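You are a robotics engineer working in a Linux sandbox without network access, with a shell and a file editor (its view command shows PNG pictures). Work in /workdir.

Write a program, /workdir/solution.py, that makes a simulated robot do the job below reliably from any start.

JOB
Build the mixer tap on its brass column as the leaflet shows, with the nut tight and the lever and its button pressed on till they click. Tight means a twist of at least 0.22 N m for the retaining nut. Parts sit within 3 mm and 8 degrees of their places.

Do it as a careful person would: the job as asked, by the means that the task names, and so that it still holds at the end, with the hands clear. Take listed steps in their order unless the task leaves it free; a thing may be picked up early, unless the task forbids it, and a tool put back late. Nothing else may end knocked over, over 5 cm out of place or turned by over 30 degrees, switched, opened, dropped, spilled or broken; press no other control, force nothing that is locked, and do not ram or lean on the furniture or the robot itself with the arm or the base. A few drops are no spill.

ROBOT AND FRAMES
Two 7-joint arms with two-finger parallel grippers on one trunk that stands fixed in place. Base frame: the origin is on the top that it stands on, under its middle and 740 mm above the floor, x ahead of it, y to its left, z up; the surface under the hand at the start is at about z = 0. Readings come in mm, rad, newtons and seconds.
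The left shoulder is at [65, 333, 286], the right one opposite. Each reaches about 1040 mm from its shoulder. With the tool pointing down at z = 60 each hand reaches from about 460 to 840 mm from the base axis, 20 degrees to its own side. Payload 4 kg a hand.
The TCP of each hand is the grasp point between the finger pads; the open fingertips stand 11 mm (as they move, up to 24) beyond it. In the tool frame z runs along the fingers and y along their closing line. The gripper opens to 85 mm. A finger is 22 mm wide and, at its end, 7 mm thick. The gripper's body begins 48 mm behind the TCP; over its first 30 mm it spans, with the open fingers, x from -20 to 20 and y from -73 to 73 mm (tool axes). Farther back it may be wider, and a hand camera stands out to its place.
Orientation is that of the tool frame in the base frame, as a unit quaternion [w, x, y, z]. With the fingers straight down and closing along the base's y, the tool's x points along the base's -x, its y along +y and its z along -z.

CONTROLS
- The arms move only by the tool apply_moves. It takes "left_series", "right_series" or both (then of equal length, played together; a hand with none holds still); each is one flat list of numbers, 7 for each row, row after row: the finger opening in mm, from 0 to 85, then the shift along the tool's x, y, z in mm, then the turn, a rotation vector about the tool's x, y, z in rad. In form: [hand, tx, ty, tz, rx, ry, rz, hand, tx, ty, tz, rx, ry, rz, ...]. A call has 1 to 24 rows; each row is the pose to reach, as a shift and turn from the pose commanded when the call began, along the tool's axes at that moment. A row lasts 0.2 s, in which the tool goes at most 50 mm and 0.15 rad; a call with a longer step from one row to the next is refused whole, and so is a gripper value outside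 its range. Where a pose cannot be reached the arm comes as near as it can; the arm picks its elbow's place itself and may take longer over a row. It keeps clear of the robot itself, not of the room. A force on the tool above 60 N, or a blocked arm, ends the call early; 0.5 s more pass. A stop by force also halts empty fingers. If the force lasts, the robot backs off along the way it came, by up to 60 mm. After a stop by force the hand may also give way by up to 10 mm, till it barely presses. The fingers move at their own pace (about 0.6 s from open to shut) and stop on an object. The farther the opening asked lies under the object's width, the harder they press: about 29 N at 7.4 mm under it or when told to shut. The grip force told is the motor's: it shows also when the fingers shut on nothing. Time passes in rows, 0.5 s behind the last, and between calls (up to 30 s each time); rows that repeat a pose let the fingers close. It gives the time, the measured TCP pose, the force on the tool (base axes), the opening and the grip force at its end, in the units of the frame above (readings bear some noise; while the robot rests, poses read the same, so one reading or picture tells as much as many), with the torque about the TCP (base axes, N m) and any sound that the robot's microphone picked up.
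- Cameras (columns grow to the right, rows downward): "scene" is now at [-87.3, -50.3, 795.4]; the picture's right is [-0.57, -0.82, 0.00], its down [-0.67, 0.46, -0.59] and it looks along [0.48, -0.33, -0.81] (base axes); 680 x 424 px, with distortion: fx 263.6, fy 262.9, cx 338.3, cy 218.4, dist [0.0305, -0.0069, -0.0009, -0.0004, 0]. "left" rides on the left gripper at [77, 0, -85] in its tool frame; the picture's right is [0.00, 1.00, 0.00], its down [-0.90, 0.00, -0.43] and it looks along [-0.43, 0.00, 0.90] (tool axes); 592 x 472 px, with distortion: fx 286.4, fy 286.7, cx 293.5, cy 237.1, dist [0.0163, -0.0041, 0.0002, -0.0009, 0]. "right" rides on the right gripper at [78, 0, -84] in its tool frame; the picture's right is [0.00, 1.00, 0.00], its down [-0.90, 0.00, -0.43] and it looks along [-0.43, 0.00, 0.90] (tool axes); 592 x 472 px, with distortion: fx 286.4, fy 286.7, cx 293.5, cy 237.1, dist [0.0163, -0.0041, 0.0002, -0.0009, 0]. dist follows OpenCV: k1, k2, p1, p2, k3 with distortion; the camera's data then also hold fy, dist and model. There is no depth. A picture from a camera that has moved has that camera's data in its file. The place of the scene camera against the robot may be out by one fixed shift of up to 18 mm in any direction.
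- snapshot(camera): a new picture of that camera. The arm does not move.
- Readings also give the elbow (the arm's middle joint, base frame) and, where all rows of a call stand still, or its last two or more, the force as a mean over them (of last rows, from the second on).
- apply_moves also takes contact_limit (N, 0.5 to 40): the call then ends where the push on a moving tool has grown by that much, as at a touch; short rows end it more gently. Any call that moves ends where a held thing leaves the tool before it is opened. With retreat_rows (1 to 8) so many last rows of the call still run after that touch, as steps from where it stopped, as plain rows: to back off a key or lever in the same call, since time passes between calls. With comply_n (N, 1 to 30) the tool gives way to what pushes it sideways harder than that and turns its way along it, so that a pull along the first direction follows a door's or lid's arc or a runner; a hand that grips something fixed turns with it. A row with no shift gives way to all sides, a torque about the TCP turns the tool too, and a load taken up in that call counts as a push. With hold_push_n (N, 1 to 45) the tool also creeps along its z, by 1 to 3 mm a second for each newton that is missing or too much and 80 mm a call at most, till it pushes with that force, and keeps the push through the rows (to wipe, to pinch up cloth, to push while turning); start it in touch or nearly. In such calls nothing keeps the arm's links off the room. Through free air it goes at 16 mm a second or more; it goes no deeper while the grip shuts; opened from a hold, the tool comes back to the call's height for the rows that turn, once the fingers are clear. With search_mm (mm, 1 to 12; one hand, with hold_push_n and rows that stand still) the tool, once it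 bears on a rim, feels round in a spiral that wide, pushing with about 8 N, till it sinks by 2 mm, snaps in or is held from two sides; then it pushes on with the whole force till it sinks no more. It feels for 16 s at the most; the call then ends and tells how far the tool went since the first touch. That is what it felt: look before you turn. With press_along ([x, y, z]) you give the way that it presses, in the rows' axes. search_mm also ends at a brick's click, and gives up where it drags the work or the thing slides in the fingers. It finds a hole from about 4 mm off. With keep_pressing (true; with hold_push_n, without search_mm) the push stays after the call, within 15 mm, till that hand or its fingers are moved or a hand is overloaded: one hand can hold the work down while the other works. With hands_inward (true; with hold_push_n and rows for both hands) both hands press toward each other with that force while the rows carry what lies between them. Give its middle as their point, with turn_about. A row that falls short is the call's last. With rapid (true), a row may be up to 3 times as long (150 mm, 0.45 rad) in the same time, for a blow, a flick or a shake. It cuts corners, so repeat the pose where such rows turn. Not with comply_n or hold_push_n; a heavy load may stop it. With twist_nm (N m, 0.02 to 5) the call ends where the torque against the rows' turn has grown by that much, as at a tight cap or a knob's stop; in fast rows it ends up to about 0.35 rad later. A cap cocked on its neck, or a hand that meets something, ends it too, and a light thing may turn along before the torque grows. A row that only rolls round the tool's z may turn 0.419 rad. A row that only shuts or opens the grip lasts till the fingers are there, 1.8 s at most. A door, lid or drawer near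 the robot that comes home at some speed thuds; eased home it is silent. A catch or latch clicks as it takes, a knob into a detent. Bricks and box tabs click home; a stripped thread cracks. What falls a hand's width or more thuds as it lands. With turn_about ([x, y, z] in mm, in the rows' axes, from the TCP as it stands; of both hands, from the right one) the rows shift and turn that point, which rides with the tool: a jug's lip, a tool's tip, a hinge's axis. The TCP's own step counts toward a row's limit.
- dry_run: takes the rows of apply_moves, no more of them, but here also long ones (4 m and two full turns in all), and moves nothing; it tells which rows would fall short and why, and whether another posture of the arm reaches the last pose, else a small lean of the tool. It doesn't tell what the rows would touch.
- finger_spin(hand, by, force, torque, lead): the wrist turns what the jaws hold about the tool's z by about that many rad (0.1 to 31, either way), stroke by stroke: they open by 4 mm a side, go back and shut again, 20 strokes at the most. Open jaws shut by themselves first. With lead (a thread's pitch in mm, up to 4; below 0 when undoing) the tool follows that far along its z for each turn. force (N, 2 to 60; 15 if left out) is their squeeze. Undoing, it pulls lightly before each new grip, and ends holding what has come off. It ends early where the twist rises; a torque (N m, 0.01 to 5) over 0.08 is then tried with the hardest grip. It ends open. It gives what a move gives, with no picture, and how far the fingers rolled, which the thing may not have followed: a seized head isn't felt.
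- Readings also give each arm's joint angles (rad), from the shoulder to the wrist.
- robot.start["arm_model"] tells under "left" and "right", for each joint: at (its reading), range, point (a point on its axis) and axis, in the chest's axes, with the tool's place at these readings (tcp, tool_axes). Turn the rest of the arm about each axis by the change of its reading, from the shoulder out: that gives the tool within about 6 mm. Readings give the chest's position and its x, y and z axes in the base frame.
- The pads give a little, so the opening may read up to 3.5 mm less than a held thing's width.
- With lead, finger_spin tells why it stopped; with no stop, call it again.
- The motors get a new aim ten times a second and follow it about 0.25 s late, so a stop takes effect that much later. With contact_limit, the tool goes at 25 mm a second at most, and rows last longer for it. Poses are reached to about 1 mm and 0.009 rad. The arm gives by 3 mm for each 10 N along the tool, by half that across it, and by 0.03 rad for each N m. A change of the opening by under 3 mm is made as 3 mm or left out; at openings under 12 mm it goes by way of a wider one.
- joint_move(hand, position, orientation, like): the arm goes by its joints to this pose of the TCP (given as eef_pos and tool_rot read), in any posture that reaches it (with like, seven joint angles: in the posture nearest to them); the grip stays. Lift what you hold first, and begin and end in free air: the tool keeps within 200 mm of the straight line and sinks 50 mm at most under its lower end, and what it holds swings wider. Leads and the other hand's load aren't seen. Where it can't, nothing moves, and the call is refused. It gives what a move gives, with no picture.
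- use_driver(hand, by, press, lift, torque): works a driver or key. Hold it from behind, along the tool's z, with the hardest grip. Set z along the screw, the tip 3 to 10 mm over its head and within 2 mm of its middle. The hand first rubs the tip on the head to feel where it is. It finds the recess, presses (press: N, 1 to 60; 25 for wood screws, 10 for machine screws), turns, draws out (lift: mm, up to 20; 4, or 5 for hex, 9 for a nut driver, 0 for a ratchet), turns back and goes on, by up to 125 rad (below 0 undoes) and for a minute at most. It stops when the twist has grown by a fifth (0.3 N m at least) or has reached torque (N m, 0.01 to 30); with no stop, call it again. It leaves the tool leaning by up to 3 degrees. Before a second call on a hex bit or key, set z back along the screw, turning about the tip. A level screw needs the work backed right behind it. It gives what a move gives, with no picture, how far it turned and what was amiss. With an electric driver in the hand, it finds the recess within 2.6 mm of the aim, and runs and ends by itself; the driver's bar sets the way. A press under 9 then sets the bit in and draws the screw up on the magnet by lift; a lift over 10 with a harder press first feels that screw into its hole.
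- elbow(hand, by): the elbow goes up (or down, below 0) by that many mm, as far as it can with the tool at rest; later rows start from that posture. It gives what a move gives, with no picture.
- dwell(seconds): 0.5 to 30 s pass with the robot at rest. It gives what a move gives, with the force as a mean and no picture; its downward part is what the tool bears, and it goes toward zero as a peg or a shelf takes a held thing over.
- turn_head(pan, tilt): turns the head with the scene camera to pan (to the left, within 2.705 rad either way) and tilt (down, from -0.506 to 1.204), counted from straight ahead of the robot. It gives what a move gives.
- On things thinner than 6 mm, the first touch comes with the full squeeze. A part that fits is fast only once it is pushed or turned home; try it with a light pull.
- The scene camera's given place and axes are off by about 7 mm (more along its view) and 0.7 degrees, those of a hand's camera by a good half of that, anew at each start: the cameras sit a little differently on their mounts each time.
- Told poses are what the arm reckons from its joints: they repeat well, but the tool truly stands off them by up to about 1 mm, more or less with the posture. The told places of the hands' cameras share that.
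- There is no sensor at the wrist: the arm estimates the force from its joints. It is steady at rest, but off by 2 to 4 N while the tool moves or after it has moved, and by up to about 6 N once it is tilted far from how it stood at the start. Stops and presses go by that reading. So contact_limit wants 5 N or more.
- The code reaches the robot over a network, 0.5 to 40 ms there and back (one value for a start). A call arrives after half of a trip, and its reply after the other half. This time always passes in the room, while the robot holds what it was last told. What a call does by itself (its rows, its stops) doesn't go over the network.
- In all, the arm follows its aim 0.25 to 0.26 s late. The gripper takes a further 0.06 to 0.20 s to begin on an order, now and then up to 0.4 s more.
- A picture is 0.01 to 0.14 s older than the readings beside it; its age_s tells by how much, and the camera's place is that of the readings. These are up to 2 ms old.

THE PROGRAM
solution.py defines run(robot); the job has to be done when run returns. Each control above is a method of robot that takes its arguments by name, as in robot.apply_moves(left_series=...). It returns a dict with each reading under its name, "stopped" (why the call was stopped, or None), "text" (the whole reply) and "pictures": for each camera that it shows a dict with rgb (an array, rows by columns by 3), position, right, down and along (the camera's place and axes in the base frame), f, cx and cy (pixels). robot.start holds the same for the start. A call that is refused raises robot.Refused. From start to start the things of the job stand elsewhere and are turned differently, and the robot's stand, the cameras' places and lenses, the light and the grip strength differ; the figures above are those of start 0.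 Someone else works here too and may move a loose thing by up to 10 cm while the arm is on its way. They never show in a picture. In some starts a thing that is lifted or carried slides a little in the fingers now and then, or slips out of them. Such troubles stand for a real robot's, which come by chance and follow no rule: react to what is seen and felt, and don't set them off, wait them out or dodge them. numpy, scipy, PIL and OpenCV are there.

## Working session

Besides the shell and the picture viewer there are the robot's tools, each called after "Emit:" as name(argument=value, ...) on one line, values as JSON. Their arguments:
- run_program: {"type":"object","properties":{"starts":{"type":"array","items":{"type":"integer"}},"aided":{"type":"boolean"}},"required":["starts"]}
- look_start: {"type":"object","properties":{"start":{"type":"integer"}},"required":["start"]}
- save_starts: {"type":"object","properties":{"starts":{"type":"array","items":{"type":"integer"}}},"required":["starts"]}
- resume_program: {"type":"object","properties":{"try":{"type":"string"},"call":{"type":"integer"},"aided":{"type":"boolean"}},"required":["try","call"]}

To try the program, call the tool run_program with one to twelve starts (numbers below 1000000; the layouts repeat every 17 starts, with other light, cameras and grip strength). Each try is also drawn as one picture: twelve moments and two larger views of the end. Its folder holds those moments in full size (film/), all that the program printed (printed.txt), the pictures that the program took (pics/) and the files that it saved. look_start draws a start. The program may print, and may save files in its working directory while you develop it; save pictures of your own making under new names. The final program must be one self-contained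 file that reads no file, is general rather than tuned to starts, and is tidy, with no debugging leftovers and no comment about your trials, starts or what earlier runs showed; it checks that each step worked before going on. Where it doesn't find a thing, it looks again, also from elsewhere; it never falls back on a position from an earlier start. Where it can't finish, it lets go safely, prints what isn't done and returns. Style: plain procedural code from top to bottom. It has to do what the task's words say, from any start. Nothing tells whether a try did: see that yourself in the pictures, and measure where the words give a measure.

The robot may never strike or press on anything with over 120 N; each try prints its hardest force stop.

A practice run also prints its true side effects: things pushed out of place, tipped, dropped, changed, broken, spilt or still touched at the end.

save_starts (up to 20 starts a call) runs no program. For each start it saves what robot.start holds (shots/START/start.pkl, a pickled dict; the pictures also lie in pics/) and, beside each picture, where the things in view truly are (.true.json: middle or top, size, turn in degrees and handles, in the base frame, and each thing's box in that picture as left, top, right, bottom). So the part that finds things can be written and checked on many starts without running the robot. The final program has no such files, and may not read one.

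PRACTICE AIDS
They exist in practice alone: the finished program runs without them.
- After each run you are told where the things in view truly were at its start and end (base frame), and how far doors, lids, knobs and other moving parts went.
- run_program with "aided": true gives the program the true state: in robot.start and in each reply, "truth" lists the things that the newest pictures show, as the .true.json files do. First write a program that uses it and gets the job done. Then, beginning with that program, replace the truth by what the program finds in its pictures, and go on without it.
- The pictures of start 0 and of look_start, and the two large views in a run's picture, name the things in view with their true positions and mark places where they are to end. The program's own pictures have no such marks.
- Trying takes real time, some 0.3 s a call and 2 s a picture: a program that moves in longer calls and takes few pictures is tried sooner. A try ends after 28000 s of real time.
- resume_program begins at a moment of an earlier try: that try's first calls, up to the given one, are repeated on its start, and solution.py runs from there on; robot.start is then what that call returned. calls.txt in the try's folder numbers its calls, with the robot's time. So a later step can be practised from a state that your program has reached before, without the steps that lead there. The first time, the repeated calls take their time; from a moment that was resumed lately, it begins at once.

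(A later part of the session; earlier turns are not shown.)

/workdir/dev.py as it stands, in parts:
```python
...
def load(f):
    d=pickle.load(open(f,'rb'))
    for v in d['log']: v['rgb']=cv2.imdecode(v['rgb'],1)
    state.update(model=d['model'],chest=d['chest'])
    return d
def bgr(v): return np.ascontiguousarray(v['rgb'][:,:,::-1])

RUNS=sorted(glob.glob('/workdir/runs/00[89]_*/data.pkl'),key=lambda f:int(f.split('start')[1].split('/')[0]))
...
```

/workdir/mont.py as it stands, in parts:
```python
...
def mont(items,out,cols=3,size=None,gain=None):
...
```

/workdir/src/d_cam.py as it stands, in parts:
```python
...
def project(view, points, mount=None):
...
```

```bash
cd /workdir && cat src/d_cam.py src/e_fit.py src/f_plate.py dev.py t_cal.py src/t2.py
```

```text
# ---------------------------------------------------------------- cameras

def as_view(camera, picture):
    """A picture with all that is needed to measure in it."""
    return {"camera": camera, "rgb": np.asarray(picture["rgb"]),
            "told": (np.array(picture["position"], float),
                     np.column_stack([picture["right"], picture["down"], picture["along"]])),
            "lens": np.array([[picture["f"], 0, picture["cx"]], [0, picture["fy"], picture["cy"]], [0, 0, 1.0]]),
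            "dist": np.array(picture["dist"], float)}


def look(camera):
    reply = call("snapshot", camera=camera)
    view = as_view(camera, reply["pictures"][camera])
    if camera in HANDS:
        view["tool"], view["width"] = pose(camera), state["reply"][camera + "_width"]
    return view


def camera_pose(view, mount=None):
    """The told place and axes of the camera, corrected by how it sits on its mount."""
    mount = state["mount"][view["camera"]] if mount is None else mount
    position, axes = view["told"]
    return position + axes @ mount[:3], axes @ turn(mount[3:])


def project(view, points, mount=None):
    position, axes = camera_pose(view, mount)
    local = (np.asarray(points, float) - position) @ axes
    depth = np.maximum(local[..., 2], 1e-3)
    x, y = np.clip(local[..., 0] / depth, -2, 2), np.clip(local[..., 1] / depth, -2, 2)
    k1, k2, p1, p2 = view["dist"][:4]
    r2 = x * x + y * y
    gain = 1 + k1 * r2 + k2 * r2 * r2
    u = x * gain + 2 * p1 * x * y + p2 * (r2 + 2 * x * x)
    v = y * gain + 2 * p2 * x * y + p1 * (r2 + 2 * y * y)
    lens = view["lens"]
    return np.stack([lens[0, 0] * u + lens[0, 2], lens[1, 1] * v + lens[1, 2]], axis=-1)


def on_plane(view, pixels, height):
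    """Where the rays through these pixels meet a level plane."""
    position, axes = camera_pose(view)
    flat = cv2.undistortPoints(np.array(pixels, float).reshape(-1, 1, 2), view["lens"], view["dist"])[:, 0]
    rays = np.column_stack([flat, np.ones(len(flat))]) @ axes.T
    return position + rays * ((height - position[2]) / np.minimum(rays[:, 2], -1e-3))[:, None]


def sample(image, pixels):
    """The image's values between its pixels; zero outside it."""
    shape = pixels.shape[:-1]
    flat = pixels.reshape(-1, 2).astype(np.float32)
    padded = np.concatenate([flat, np.zeros((-len(flat) % 512, 2), np.float32)]).reshape(-1, 512, 2)
    values = cv2.remap(image, padded, None, cv2.INTER_LINEAR)
    return values.reshape((-1,) + image.shape[2:])[:len(flat)].reshape(shape + image.shape[2:])


def in_sight(view, points):
    """Which points lie inside the picture and are not behind the hand's own fingers."""
    position, axes = camera_pose(view)
    pixels = project(view, points)
    rows, columns = view["rgb"].shape[:2]
    u, v = pixels[..., 0], pixels[..., 1]
    inside = (u > 2) & (u < columns - 3) & (v > 2) & (v < rows - 3) & ((points - position) @ axes[:, 2] > 20)
    if view["camera"] in HANDS:
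        between = np.abs(u - view["lens"][0, 2]) < view.get("width", 85) - 5
        inside &= (v < 272) | (between & (v < 410))
    return inside


def ground(x_range, y_range, pitch, height):
    xs, ys = np.meshgrid(np.arange(*x_range, pitch), np.arange(*y_range, pitch), indexing="ij")
    return np.stack([xs, ys, np.full(xs.shape, float(height))], axis=-1)


def colours(view):
    """Per pixel: brightness, redness and blueness, as logarithms against the green of the bench."""
    if "colours" not in view:
        logs = np.log(cv2.GaussianBlur(view["rgb"].astype(np.float32), (0, 0), 0.7) + 6)
        tint = np.dstack([logs.mean(axis=2), logs[..., 0] - logs[..., 1], logs[..., 2] - logs[..., 1]])
        points = ground((-60, 560), (-1200, 800), 5, 0).reshape(-1, 3)
        seen = sample(cv2.blur(tint, (3, 3)), project(view, points[in_sight(view, points)]))
        seen = seen[(seen[:, 1] + seen[:, 2] < -0.16) & (seen[:, 1] < 0.15) & (seen[:, 2] < 0.05)
                    & (seen[:, 1] > -0.5) & (seen[:, 2] > -0.6)]
        bench = state.get("bench", {}).get(view["camera"], np.array([4.7, -0.17, -0.23]))
        if len(seen) > 400:
            counts, reds, blues = np.histogram2d(seen[:, 1], seen[:, 2], 65, [[-0.5, 0.15], [-0.6, 0.05]])
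            i, j = np.unravel_index(cv2.GaussianBlur(counts, (0, 0), 2).argmax(), counts.shape)
            bench = np.median(seen[np.hypot(seen[:, 1] - reds[i], seen[:, 2] - blues[j]) < 0.06], axis=0)
            state.setdefault("bench", {})[view["camera"]] = bench
        view["bench"], view["colours"] = bench, tint - bench.astype(np.float32)
    return view["colours"]


def peaks(score, spacing, least):
    """Indices of the local maxima above a least value, the best first."""
    tops = cv2.dilate(score, np.ones((2 * spacing + 1,) * 2, np.uint8))
    found = np.argwhere((score >= tops) & (score > least))
    return [tuple(index) for index in found[np.argsort(-score[tuple(found.T)])]]


# ---------------------------------------------------------------- fitting outlines to pictures
# An outline is an array with a row for each edge point: the point, the edge's direction, and the change of colour
# (red, green, blue) that is expected across the edge, from its right side to its left; zero stands for any change.

ANY = (0, 0, 0)


def edge_rows(points, directions, change):
    points = np.asarray(points, float)
    return np.hstack([points, np.broadcast_to(directions, points.shape), np.broadcast_to(change, points.shape)])


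def circle(radius, height, change=ANY, middle=(0, 0), count=48):
    """A level circle; change is the colour inside it less that outside it."""
    angles = np.arange(count) * 2 * np.pi / count
    cos, sin = np.cos(angles), np.sin(angles)
    points = np.column_stack([middle[0] + radius * cos, middle[1] + radius * sin, np.full(count, height)])
    return edge_rows(points, np.column_stack([-sin, cos, 0 * cos]), change)


def stroke(start, end, change=ANY, count=8):
    return edge_rows(np.linspace(start, end, count), unit(np.subtract(end, start)), change)


def behind(points, eye, radius, low, high):
    """Which points an upright cylinder about the z axis hides from the eye."""
    along = eye - points
    rise = np.where(np.abs(along[:, 2]) < 1e-6, 1e-6, along[:, 2])
    enter, leave = np.sort([(low - points[:, 2]) / rise, (high - points[:, 2]) / rise], axis=0)
    enter, leave = np.maximum(enter, 0), np.minimum(leave, 1)
    nearest = -np.sum(points[:, :2] * along[:, :2], axis=1) / np.maximum(np.sum(along[:, :2] ** 2, axis=1), 1e-9)
    gap = np.linalg.norm(points[:, :2] + along[:, :2] * np.clip(nearest, enter, leave)[:, None], axis=1)
    return (leave > enter + 1e-6) & (gap < radius)


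def shades(view):
    """The picture, smoothed a little and scaled so that the bench reads 1 in every colour."""
    if "shades" not in view:
        colours(view)
        level, red, blue = view["bench"]
        bench = np.exp(level - (red + blue) / 3 + np.array([red, 0, blue]))
        view["shades"] = ((cv2.GaussianBlur(view["rgb"].astype(np.float32), (0, 0), 0.8) + 6) / bench).astype(np.float32)
    return view["shades"]


def edge_strength(steps, change):
    """How well colour steps across an edge agree with the expected change."""
    size = np.linalg.norm(change, axis=-1)
    matched = np.sum(steps * change, axis=-1) / np.maximum(size, 1e-9)
    return np.where(size > 0, np.maximum(matched, 0), np.linalg.norm(steps, axis=-1))


def left_of(pixels, ahead):
    """Unit vectors across an edge in the picture, toward its left side."""
    along = ahead - pixels
    along /= np.maximum(np.linalg.norm(along, axis=-1, keepdims=True), 1e-9)
    return np.stack([along[..., 1], -along[..., 0]], axis=-1)


def find_edges(view, pixels, normals, change, reach):
    """For each edge point, the offset along its normal of the best edge within reach, and that edge's strength."""
    offsets = np.arange(-reach - 1.5, reach + 1.6, 0.5)
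    profile = sample(shades(view), pixels[:, None] + normals[:, None] * offsets[None, :, None])
    strength = edge_strength(profile[:, 4:] - profile[:, :-4], change[:, None])
    offsets = offsets[2:-2]
    is_top = (strength[:, 1:-1] >= strength[:, :-2]) & (strength[:, 1:-1] > strength[:, 2:])
    liking = np.sqrt(strength[:, 1:-1]) * is_top * np.exp(-0.5 * (offsets[1:-1] / reach) ** 2)
    rows, best = np.arange(len(pixels)), liking.argmax(axis=1) + 1
    before, top, after = strength[rows, best - 1], strength[rows, best], strength[rows, best + 1]
    fraction = np.clip(0.5 * (after - before) / np.maximum(2 * top - before - after, 1e-6), -0.5, 0.5)
    return offsets[best] + 0.5 * fraction, top * (liking.max(axis=1) > 0)


def fit(views, outline, placed, guess, reaches, prior=None):
    """Fits numbers so that an outline lies on the edges in the pictures.

    placed(numbers, view) gives the outline's position and axes and the camera's mount; outline(eye) gives the edges
    seen from a place in the outline's own frame. Returns the numbers and the share of edge points that were met.
    """
    numbers = np.array(guess, float)

    def pixels_of(values, view, points):
        position, axes, mount = placed(values, view)
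        return project(view, position + points @ axes.T, mount)

    def misses(values):
        parts = [weight * np.sum((pixels_of(values, view, points) - found) * normals, axis=1)
                 for view, points, found, normals, weight in edges]
        return np.concatenate(parts)

    for reach in reaches:
        edges = []
        for view in views:
            position, axes, mount = placed(numbers, view)
            rows = outline(axes.T @ (camera_pose(view, mount)[0] - position))
            rows = rows[in_sight(view, position + rows[:, :3] @ axes.T)]
            if len(rows):
                pixels = pixels_of(numbers, view, rows[:, :3])
                normals = left_of(pixels, pixels_of(numbers, view, rows[:, :3] + 0.1 * rows[:, 3:6]))
                offsets, strength = find_edges(view, pixels, normals, rows[:, 6:], reach)
                weight = np.clip((strength - 0.04) / 0.12, 0, 1)
                edges.append((view, rows[:, :3], pixels + normals * offsets[:, None], normals, weight))
        if sum(len(edge[1]) for edge in edges) < 12:
            return numbers, 0.0
        for _ in range(4):
            miss = misses(numbers)
            trust = 1 / (1 + (miss / max(0.4, reach / 4)) ** 2)
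            slope = np.column_stack([(misses(numbers + 1e-4 * step) - miss) / 1e-4 for step in np.eye(len(numbers))])
            stiffness = 1e-6 + (0 if prior is None else 1 / np.square(prior)) * np.ones(len(numbers))
            numbers -= np.linalg.solve(slope.T @ (trust[:, None] * slope) + np.diag(stiffness),
                                       slope.T @ (trust * miss) + stiffness * (numbers - guess))
    weight = np.concatenate([edge[4] for edge in edges])
    state['dbg_edges'], state['dbg_miss'] = edges, misses(numbers) #DBG
    return numbers, float(np.mean((np.abs(misses(numbers)) < 0.9 * weight) & (weight > 0.2)))


# ---------------------------------------------------------------- the plate with the column

PLATE_TOP, DOT_SPAN = 20.0, 52.5


def shifted(image, x, y, pitch):
    """A map of the bench, read x and y mm farther on."""
    return np.roll(image, (-round(x / pitch), -round(y / pitch)), (0, 1))


def spot_plate(view):
    """Score (up to 3), middle and yaw of the best red dot, blue dot and dark triangle on wood."""
    points = ground((150, 620), (-1000, 700), 2.5, PLATE_TOP)
    flat = sample(colours(view), project(view, points)) * in_sight(view, points)[..., None]
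    inner = cv2.GaussianBlur(flat, (0, 0), 1.5)
    around = np.median([shifted(inner, *(16 * heading(a)[:2]), 2.5) for a in np.arange(10) * np.pi / 5], axis=0)
    spots = inner - around
    on_wood = (around[..., 1] > 0.25) & (around[..., 2] < -0.15)
    wood = ((inner[..., 1] > 0.25) & (inner[..., 2] < -0.15)).astype(np.float32)
    marks = [spots[..., 1] / 0.45 * (spots[..., 2] > 0.05), spots[..., 2] / 0.9 * (spots[..., 1] < -0.15),
             -spots[..., 0] / 0.3]
    marks = [cv2.GaussianBlur(cv2.dilate(np.clip(mark * on_wood, 0, 1), np.ones((3, 3), np.uint8)), (0, 0), 0.7)
             for mark in marks]
    best = (0.0, None, None)
    for yaw in np.radians(np.arange(-180, 180, 3)):
        frame = turn(yaw * UP)[:2, :2]
        score = sum(shifted(mark, *(frame @ at), 2.5)
                    for mark, at in zip(marks, ([0, DOT_SPAN], [0, -DOT_SPAN], [-41, 0])))
        score *= sum(shifted(wood, *(frame @ [x, y]), 2.5) for x in (-28, 28) for y in (-62, -40, 40, 62)) / 8
        if score.max() > best[0]:
            best = (float(score.max()), points[np.unravel_index(score.argmax(), score.shape)], float(yaw))
    return best

import pickle,json,glob,time,sys
for f in sorted(glob.glob('/workdir/src/[a-s]_*.py')): exec(compile(open(f).read(),f,'exec'))
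from mont import mont
np.set_printoptions(precision=2,suppress=True,linewidth=200)
def fresh():
    state.update(mount={c:np.zeros(6) for c in ('left','right','scene')})
fresh()
def load(f):
    d=pickle.load(open(f,'rb'))
    for v in d['log']: v['rgb']=cv2.imdecode(v['rgb'],1)
    state.update(model=d['model'],chest=d['chest'])
    return d
def bgr(v): return np.ascontiguousarray(v['rgb'][:,:,::-1])

RUNS=sorted(glob.glob('/workdir/runs/00[89]_*/data.pkl'),key=lambda f:int(f.split('start')[1].split('/')[0]))
def draw(v,pts,size=400,margin=20,extra=None,box=None):
    px=project(v,pts); 
    if box is None:
        c=(px.max(0)+px.min(0))/2; r=(px.max(0)-px.min(0)).max()/2+margin
    else: c,r=box
    k=size/(2*r); M=np.array([[k,0,size/2-k*c[0]],[0,k,size/2-k*c[1]]])
    im=cv2.warpAffine(np.clip(shades(v)[:,:,::-1]*[100,120,100],0,255).astype(np.uint8),M,(size,size),flags=cv2.INTER_CUBIC)
    for p in px@M[:,:2].T+M[:,2]: cv2.circle(im,(int(p[0]*8),int(p[1]*8)),8,(255,0,255),-1,cv2.LINE_AA,3)
    if extra is not None:
        for p in extra@M[:,:2].T+M[:,2]: cv2.circle(im,(int(p[0]*8),int(p[1]*8)),8,(0,255,255),-1,cv2.LINE_AA,3)
    return im
from scipy.optimize import least_squares
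def geofit(views,outline,placed,guess,reaches,prior):
    """outline(x,eye)->(rows,visible); everything may depend on x"""
    x=np.array(guess,float); guess=x.copy(); prior=np.array(prior,float)
    for reach in reaches:
        E=[]
        for v in views:
            p,A,m=placed(x,v); eye=A.T@(camera_pose(v,m)[0]-p)
            rows,vis=outline(x,eye); vis=vis&in_sight(v,p+rows[:,:3]@A.T)
            if not vis.any(): continue
            r=rows[vis]; px=project(v,p+r[:,:3]@A.T,m); n=left_of(px,project(v,p+(r[:,:3]+0.1*r[:,3:6])@A.T,m))
            o,s=find_edges(v,px,n,r[:,6:],reach); E.append((v,eye,vis,px+n*o[:,None],n,np.clip((s-0.04)/0.12,0,1)))
        def res(x):
            out=[]
            for v,eye,vis,f,n,w in E:
                p,A,m=placed(x,v); r=outline(x,eye)[0][vis]
                out.append(w*np.sum((project(v,p+r[:,:3]@A.T,m)-f)*n,1))
            return np.concatenate(out+[(x-guess)/prior*0.3])
        s=least_squares(res,x,loss='cauchy',f_scale=max(0.4,reach/4),x_scale=prior,max_nfev=12); x=s.x
    r=s.fun[:-len(x)]
    return x,float(np.median(np.abs(r))),E
exec(open('dev.py').read())
RED,BLUE,DARK=(0,-1,-0.2),(-1,-0.3,0.8),(-1,-0.6,-0.2)
def outline(x,eye):
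    span,r,tip,base,half,z,sx,sy,sr,sz=x[9:]
    c=[[tip,0,z],[base,-half,z],[base,half,z]]
    rows=np.vstack([circle(r,z,RED,(0,span),24),circle(r,z,BLUE,(0,-span),24)]+[stroke(c[i],c[(i+1)%3],DARK,8)[2:-2] for i in range(3)]+[circle(sr,sz,(0,0.4,1),(a*sx,b*sy),12) for a in (-1,1) for b in (-1,1)])
    return rows,~behind(rows[:,:3],eye,25,0,82)
G=[]
for f in RUNS[:12]:
    d=load(f); fresh()
    for h in HANDS:
        views=[v for v in d['log'] if v['tag']=='cal' and v['camera']==h]
        if not views: continue
        m=np.mean([spot_plate(v)[1] for v in views[:4]],0)
        pl=lambda x,v:(np.array([x[0],x[1],20]),turn(x[2]*UP),x[3:9])
        x,q,E=geofit(views,outline,pl,[m[0]+1,m[1]+1,0,0,0,0,0,0,0,52.5,8.5,-52,-37,7,0,47,66.5,4.3,0.5],(12,8,5,3,2),[99,99,9,5,5,5,.02,.02,.02]+[3]*10)
        print(f[-16:-9],h[0],x[:2],np.degrees(x[2]).round(1),x[3:6],np.degrees(x[6:9]),x[9:],round(q,2)); G.append(x[9:])
print(np.mean(G,0),np.std(G,0))
import pickle
def find_plate0(view):
    rgb=cv2.GaussianBlur(view['rgb'].astype(np.float32),(0,0),0.7)+4
    r,g,b=np.log(rgb).transpose(2,0,1)
    blobs=[]
    for m in ((r-g>0.8)&(g-b<0.5),(b-r>0.35)&(b-g>0.15)):
        n,_,st,c=cv2.connectedComponentsWithStats(m.astype(np.uint8))
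        blobs.append(on_plane(view,c[1:],20) if n>1 else [])
    best=None
    for R in blobs[0]:
        for B in blobs[1]:
            e=abs(np.linalg.norm(R-B)-105)+20*abs(wrap(bearing(R-B)-np.pi/2))+abs((R+B)[0]/2-385)/10
            if best is None or e<best[0]: best=(e,(R+B)/2)
    return best
def eye(hand,target,dist,off=0.2,prefer=0.0,avoid=None):
    best=None
    v=unit(np.array([-0.4306,0,0.9026])-off*np.array([-0.9026,0,-0.4306]))
    az=bearing(target-shoulder(hand))
    for roll in np.arange(-2.4,2.5,0.4):
        for lean in (0,0.2,-0.2,0.4,-0.4,0.55):
            R=down(az+roll,lean); c=target-R@v*dist; p=c-R@np.array([77,0,-85.])
            if posture(hand,p,R) is None or np.hypot(*(p-shoulder(hand))[:2])<110 or np.hypot(*p[:2])<130: continue
            if abs(bearing(p-WRIST*R[:,2]-shoulder(hand)))>2.7 or p[0]>col_x()+130: continue
            if c[0]>540 or c[1]<state['col'][1]-500: continue
            cost=abs(roll-prefer)+3*abs(lean)
            if best is None or cost<best[0]: best=(cost,p,R)
    return best
def col_x(): return state['col'][0]
def run(robot):
    state.update(robot=robot,reply=robot.start,model=robot.start['arm_model'],chest=np.array(robot.start['chest position']),opening={'left':85.,'right':85.},mount={c:np.zeros(6) for c in ('left','right','scene')})
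    np.set_printoptions(precision=2,suppress=True)
    log=[]; truth={}
    def tr():
        seen={}
        for t in state['reply'].get('truth',[]):
            seen.setdefault(t['name'],[]).append(t)
        for k,v in seen.items():
            if len(v)>=len(truth.get(k,[])): truth[k]=v
    def shot(c,tag):
        v=look(c); v['tag']=tag; tr(); v['truth']=state['reply'].get('truth'); v['q']=joints(c) if c in HANDS else None; log.append(v); return v
    tr()
    for c,p in robot.start['pictures'].items():
        v=as_view(c,p); v['tag']='start'; log.append(v)
        if c in HANDS: v['tool']=pose(c); v['width']=85
    e,col,_=max((spot_plate(as_view(c,p)) for c,p in robot.start['pictures'].items()),key=lambda a:a[0]); state['col']=col
    print('col',col,e)
    for h in ('right','left'):
        home(h); 
    shot('scene','home')
    for h in ('right','left'):
        if np.hypot(*(col-shoulder(h))[:2])>620: continue
        other='left' if h=='right' else 'right'
        az=bearing(col-shoulder(h))
        rolls=sorted([float(np.clip(wrap(y-az),-2.75,2.75)) for y in (0,np.pi/2,np.pi,-np.pi/2)])
        if h=='left': rolls=rolls
        try:
            for roll in rolls:
                travel(h,[col[0],col[1],200],down(az+roll),200); call('dwell',seconds=0.5); shot(h,'cal')
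            for z,lean,dx in ((135,0,0),(150,0.45,-30),(150,-0.3,-60)):
                travel(h,[col[0]+dx,col[1],z],down(0,lean),130); call('dwell',seconds=0.5); shot(h,'cal')
            home(h)
        except Trouble as t: print(t)
    for h in ('right','left'):
        for dy in (-420,-140,140,420):
            y=col[1]+dy
            if (h=='right')!=(y<0 or col[1]<-300): continue
            R=down(0,0.1); p=np.array([440,y,410])-R@np.array([77,0,-85.])
            if posture(h,p,R) is None: print('no survey',h,p); continue
            travel(h,p,R,300); shot(h,'survey')
        home(h)
    things=[(k,t) for k,v in truth.items() for t in v if k.split()[0] not in('filter','stained','leaflet') and k!='spout rest']
    print(len(things),'things')
    for h in ('right','left'):
        for k,t in sorted(things,key=lambda a:a[1]['centre'][1]):
            c=np.array(t['centre'],float)
            if (h=='right')!=(c[1]<0 or col[1]<-300): continue
            for prefer,dist,off in (((0,210,0.3),(np.random.uniform(-2,2),165,-0.03)) if k not in('swivel spout',) else ((-1.3,250,0.3),(1.3,250,0.15),(0,220,0))):
                b=eye(h,c,dist,off=off,prefer=prefer)
                if b is None: continue
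                try: travel(h,b[1],b[2],150)
                except Trouble as e: print(k,e)
                call('dwell',seconds=0.5)
                err=np.linalg.norm(pose(h)[0]-b[1])
                if err>3: print('short',k,b[1],err,joints(h))
                shot(h,k)
        home(h)
    for v in log: v['rgb']=cv2.imencode('.png',v['rgb'])[1]
    pickle.dump(dict(log=log,truth=truth,col=col,model=state['model'],chest=state['chest']),open('data.pkl','wb'))
```

```bash
cd /workdir && ls runs runs/004_start4 | head -80; cat mont.py; python3 - <<'E'
exec(open('dev.py').read())
d=load(RUNS[0])
for k,v in d['truth'].items(): print(k,v)
print([(v['tag'],v['camera']) for v in d['log']])
E
```

```text
runs:
002_start4
003_start4
004_start4
006_start4
007_start0
007_start1
008_start17
008_start18
008_start19
008_start20
008_start21
008_start22
008_start23
008_start24
009_start25
009_start26
009_start27
009_start28
009_start29
009_start30
009_start31
009_start32
009_start33

runs/004_start4:
button.png
calls.txt
cart1.png
cart2.png
col_far.png
col_side.png
col_top.png
dome.png
film
film.png
foot.png
glide.png
lever_side.png
lever_top.png
lim.png
nut.png
p10.png
p11.png
p6.png
pfin.png
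pics
printed.txt
solution.py
import sys, cv2, numpy as np
def mont(items,out,cols=3,size=None,gain=None):
    ims=[]
    for it in items:
        if isinstance(it,np.ndarray): im=it; lab=None
        else:
            parts=it.split(':'); im=cv2.imread(parts[0]); lab=parts[0].split('/')[-1]
            if len(parts)>1:
                x,y,w,h=map(int,parts[1].split(',')); im=im[y:y+h,x:x+w]
        if size: im=cv2.resize(im,(size,int(round(size*im.shape[0]/im.shape[1]))),interpolation=cv2.INTER_CUBIC)
        if gain: im=np.clip(im.astype(float)*gain,0,255).astype(np.uint8)
        im=np.ascontiguousarray(im)
        if lab: cv2.putText(im,lab,(3,12),0,0.45,(0,255,255),1)
        ims.append(im)
    H=max(i.shape[0] for i in ims); W=max(i.shape[1] for i in ims)
    rows=(len(ims)+cols-1)//cols
    M=np.zeros((rows*H,cols*W,3),np.uint8)
    for k,i in enumerate(ims): M[k//cols*H:k//cols*H+i.shape[0],k%cols*W:k%cols*W+i.shape[1]]=i
    cv2.imwrite(out,M)
if __name__=='__main__':
    out,cols,size=sys.argv[1],int(sys.argv[2]),int(sys.argv[3])
    mont(sys.argv[4:],out,cols,size or None)
foot ring [{'name': 'foot ring', 'centre': [283.0, -115.0, 6.0], 'size': [57.0, 57.0, 12.0], 'yaw': 139.0, 'tilt': 0, 'foot_top_z': [0.0, 12.0]}]
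glide ring [{'name': 'glide ring', 'centre': [156.0, -399.0, 4.0], 'size': [56.0, 56.0, 8.0], 'yaw': -130.0, 'tilt': 0, 'foot_top_z': [0.0, 8.0]}, {'name': 'glide ring', 'centre': [253.0, -441.0, 4.0], 'size': [56.0, 56.0, 8.0], 'yaw': -71.0, 'tilt': 0, 'foot_top_z': [0.0, 8.0]}]
swivel spout [{'name': 'swivel spout', 'centre': [353.0, -198.0, 25.0], 'size': [53.0, 199.0, 79.0], 'yaw': 74.0, 'tilt': 77, 'foot_top_z': [-23.0, 73.0]}]
mixer cartridge [{'name': 'mixer cartridge', 'centre': [532.0, -773.0, 35.0], 'size': [35.0, 39.0, 70.0], 'yaw': 7.0, 'tilt': 0, 'foot_top_z': [0.0, 70.0]}]
limiter ring [{'name': 'limiter ring', 'centre': [493.0, -99.0, 5.0], 'size': [33.0, 33.0, 9.0], 'yaw': 160.0, 'tilt': 0, 'foot_top_z': [0.0, 9.0]}]
cover dome [{'name': 'cover dome', 'centre': [291.0, -747.0, 22.0], 'size': [58.0, 58.0, 43.0], 'yaw': -31.0, 'tilt': 0, 'foot_top_z': [0.0, 43.0]}]
retaining nut [{'name': 'retaining nut', 'centre': [277.0, -527.0, 15.0], 'size': [51.0, 51.0, 30.0], 'yaw': 25.0, 'tilt': 0, 'foot_top_z': [0.0, 30.0]}]
tap lever [{'name': 'tap lever', 'centre': [282.0, -306.0, 17.0], 'size': [42.0, 116.0, 34.0], 'yaw': -179.0, 'tilt': 0, 'foot_top_z': [0.0, 34.0]}]
cover button [{'name': 'cover button', 'centre': [385.0, -538.0, 8.0], 'size': [18.0, 18.0, 15.0], 'yaw': 96.0, 'tilt': 0, 'foot_top_z': [0.0, 15.0]}]
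spout rest [{'name': 'spout rest', 'centre': [382.0, -153.0, 23.0], 'size': [70.0, 215.0, 46.0], 'yaw': 4.0, 'tilt': 0, 'foot_top_z': [0.0, 46.0]}]
filter cartridge [{'name': 'filter cartridge', 'centre': [355.0, 255.0, 48.0], 'size': [36.0, 36.0, 95.0], 'yaw': 50.0, 'tilt': 0, 'foot_top_z': [0.0, 95.0]}, {'name': 'filter cartridge', 'centre': [285.0, 185.0, 48.0], 'size': [36.0, 36.0, 95.0], 'yaw': 25.0, 'tilt': 0, 'foot_top_z': [0.0, 95.0]}, {'name': 'filter cartridge', 'centre': [255.0, 275.0, 48.0], 'size': [36.0, 36.0, 95.0], 'yaw': 0.0, 'tilt': 0, 'foot_top_z': [0.0, 95.0]}]
filter housing [{'name': 'filter housing', 'centre': [395.0, 447.0, 93.0], 'size': [58.0, 58.0, 118.0], 'yaw': -90.0, 'tilt': 0, 'foot_top_z': [34.0, 152.0]}, {'name': 'filter housing', 'centre': [395.0, 542.0, 93.0], 'size': [58.0, 58.0, 118.0], 'yaw': -90.0, 'tilt': 0, 'foot_top_z': [34.0, 152.0]}]
stained cartridge [{'name': 'stained cartridge', 'centre': [395.0, 447.0, 82.0], 'size': [36.0, 36.0, 95.0], 'yaw': -10.0, 'tilt': 0, 'foot_top_z': [34.0, 129.0]}]
leaflet [{'name': 'leaflet', 'centre': [619.0, -385.0, 133.0], 'size': [420.0, 193.0, 265.0], 'yaw': -90.0, 'tilt': 0, 'foot_top_z': [0.0, 265.0]}]
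filter base [{'name': 'filter base', 'centre': [395.0, 515.0, 85.0], 'size': [330.0, 105.0, 170.0], 'yaw': -90.0, 'tilt': 0, 'foot_top_z': [0.0, 170.0]}]
[('start', 'scene'), ('start', 'right'), ('start', 'left'), ('home', 'scene'), ('cal', 'right'), ('cal', 'right'), ('cal', 'right'), ('cal', 'right'), ('cal', 'right'), ('cal', 'right'), ('cal', 'right'), ('survey', 'right'), ('survey', 'right'), ('survey', 'right'), ('survey', 'right'), ('mixer cartridge', 'right'), ('mixer cartridge', 'right'), ('cover dome', 'right'), ('cover dome', 'right'), ('retaining nut', 'right'), ('retaining nut', 'right'), ('cover button', 'right'), ('cover button', 'right'), ('glide ring', 'right'), ('glide ring', 'right'), ('glide ring', 'right'), ('glide ring', 'right'), ('tap lever', 'right'), ('tap lever', 'right'), ('swivel spout', 'right'), ('swivel spout', 'right'), ('swivel spout', 'right'), ('foot ring', 'right'), ('foot ring', 'right'), ('limiter ring', 'right'), ('limiter ring', 'right')]
```

View /workdir/start0/pics/000_scene.png

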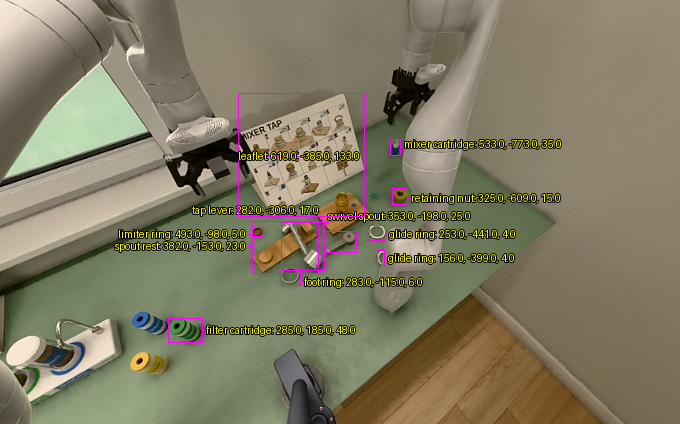

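```bash
cd /workdir && python3 - <<'E'
exec(open('dev.py').read())
ims=[]
for f in RUNS[1:4]:
    d=load(f)
    for name in ['foot ring','glide ring','mixer cartridge','retaining nut','limiter ring','cover dome','tap lever','cover button']:
        vs=[v for v in d['log'] if v['tag']==name]
        v=vs[1] if len(vs)>1 else vs[0]
        ts=[t for t in v['truth'] if t['name']==name] or d['truth'][name]
        t=min(ts,key=lambda t:np.linalg.norm(project(v,np.array(t['centre']))-[293,200]))
        c=project(v,np.array(t['centre']))
        r=75 if name!='tap lever' else 130
        k=200/(2*r); M=np.array([[k,0,100-k*c[0]],[0,k,100-k*c[1]]])
        ims.append(cv2.warpAffine(bgr(v),M,(200,200),flags=cv2.INTER_CUBIC))
mont(ims,'v/a.png',8)
E
```

```text
(no output)
```

View /workdir/v/a.png

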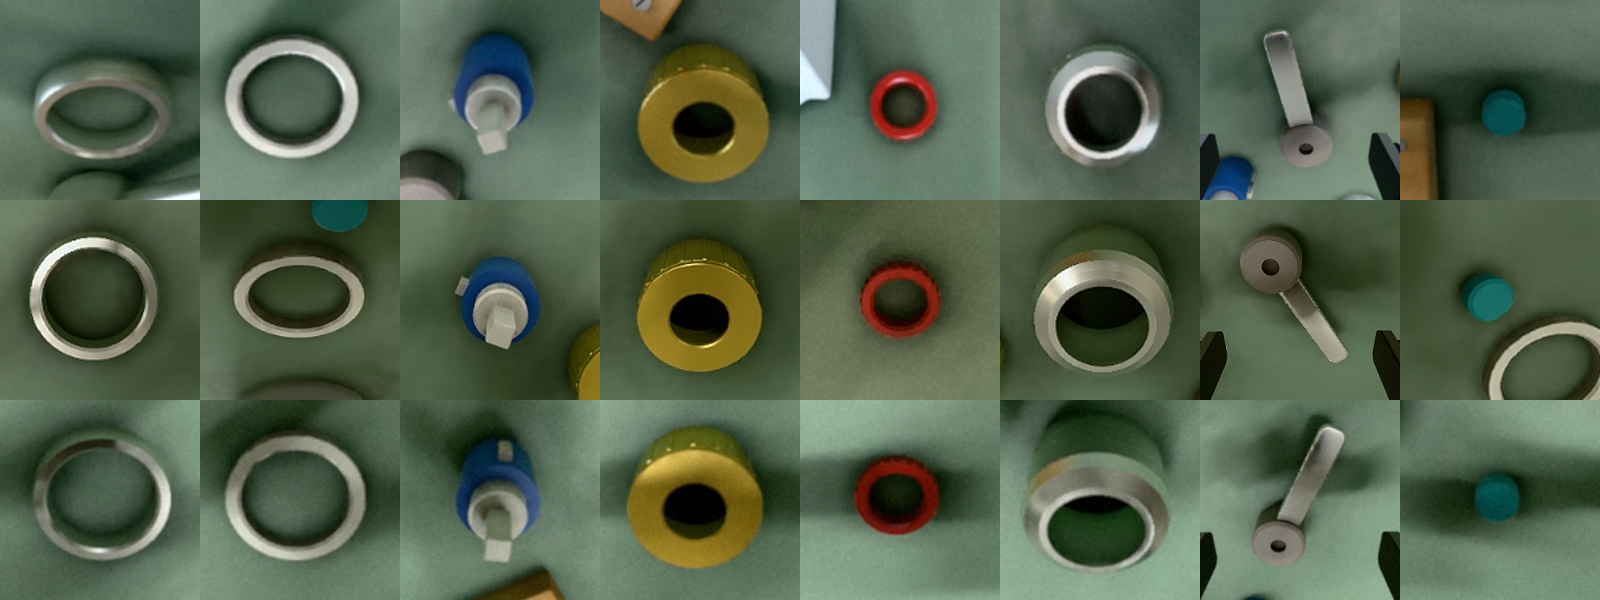

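```bash
cd /workdir && python3 mont.py v/a.png 3 520 runs/004_start4/col_side.png runs/004_start4/col_top.png runs/004_start4/cart1.png runs/004_start4/lever_side.png runs/004_start4/button.png runs/004_start4/pfin.png; ls v
```

```text
a.png
b.png
leaf0.png
leaf1.png
scenes0.png
scenes1.png
scenes2.png
```

View /workdir/v/a.png

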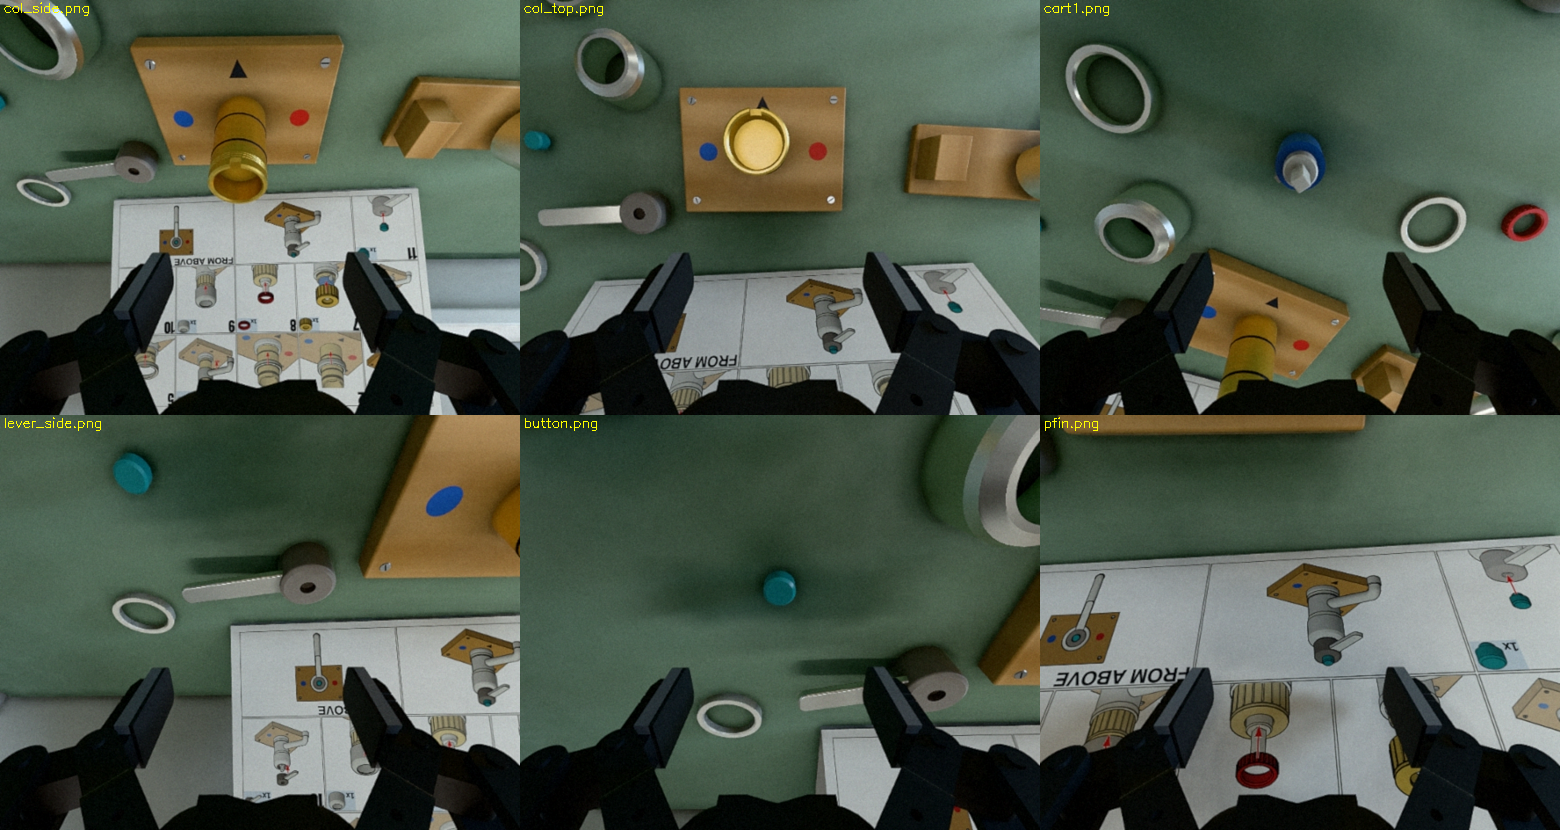

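View /workdir/v/leaf0.png

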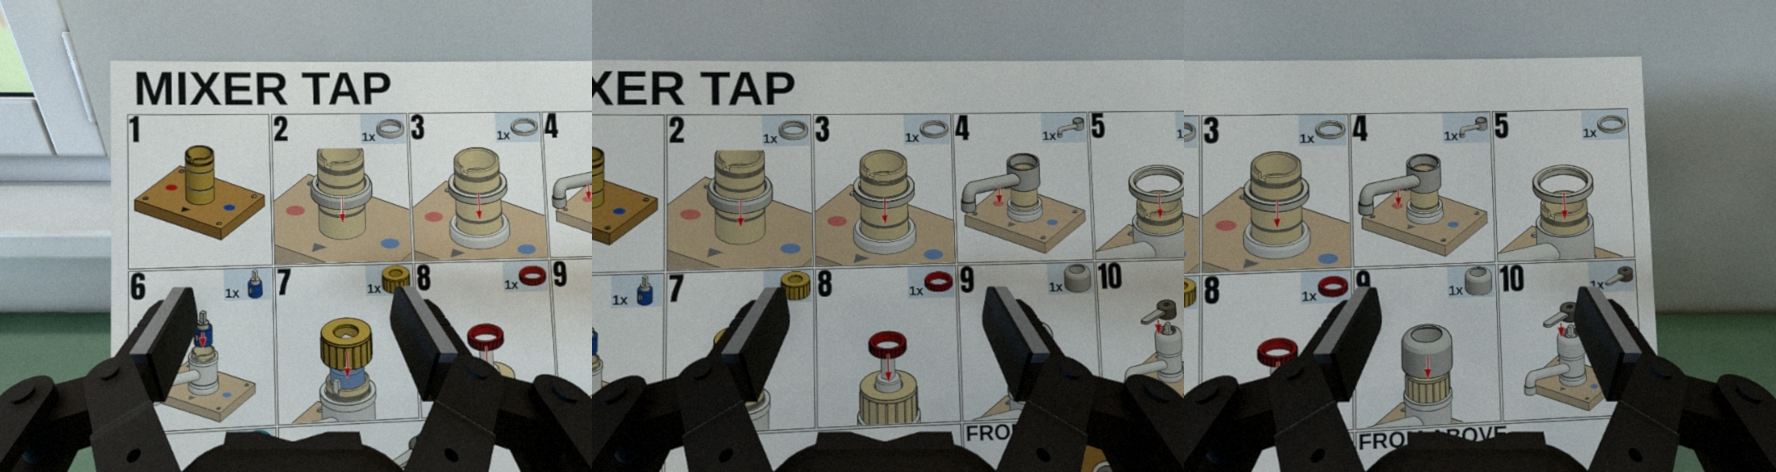

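```bash
cd /workdir && python3 - <<'E'
exec(open('dev.py').read())
ims=[]
for f in [RUNS[0],RUNS[2],RUNS[5]]:
    d=load(f)
    for v in [v for v in d['log'] if v['tag']=='swivel spout']:
        ims.append(bgr(v)[:340])
mont(ims,'v/a.png',3,520)
E
```

```text
(no output)
```

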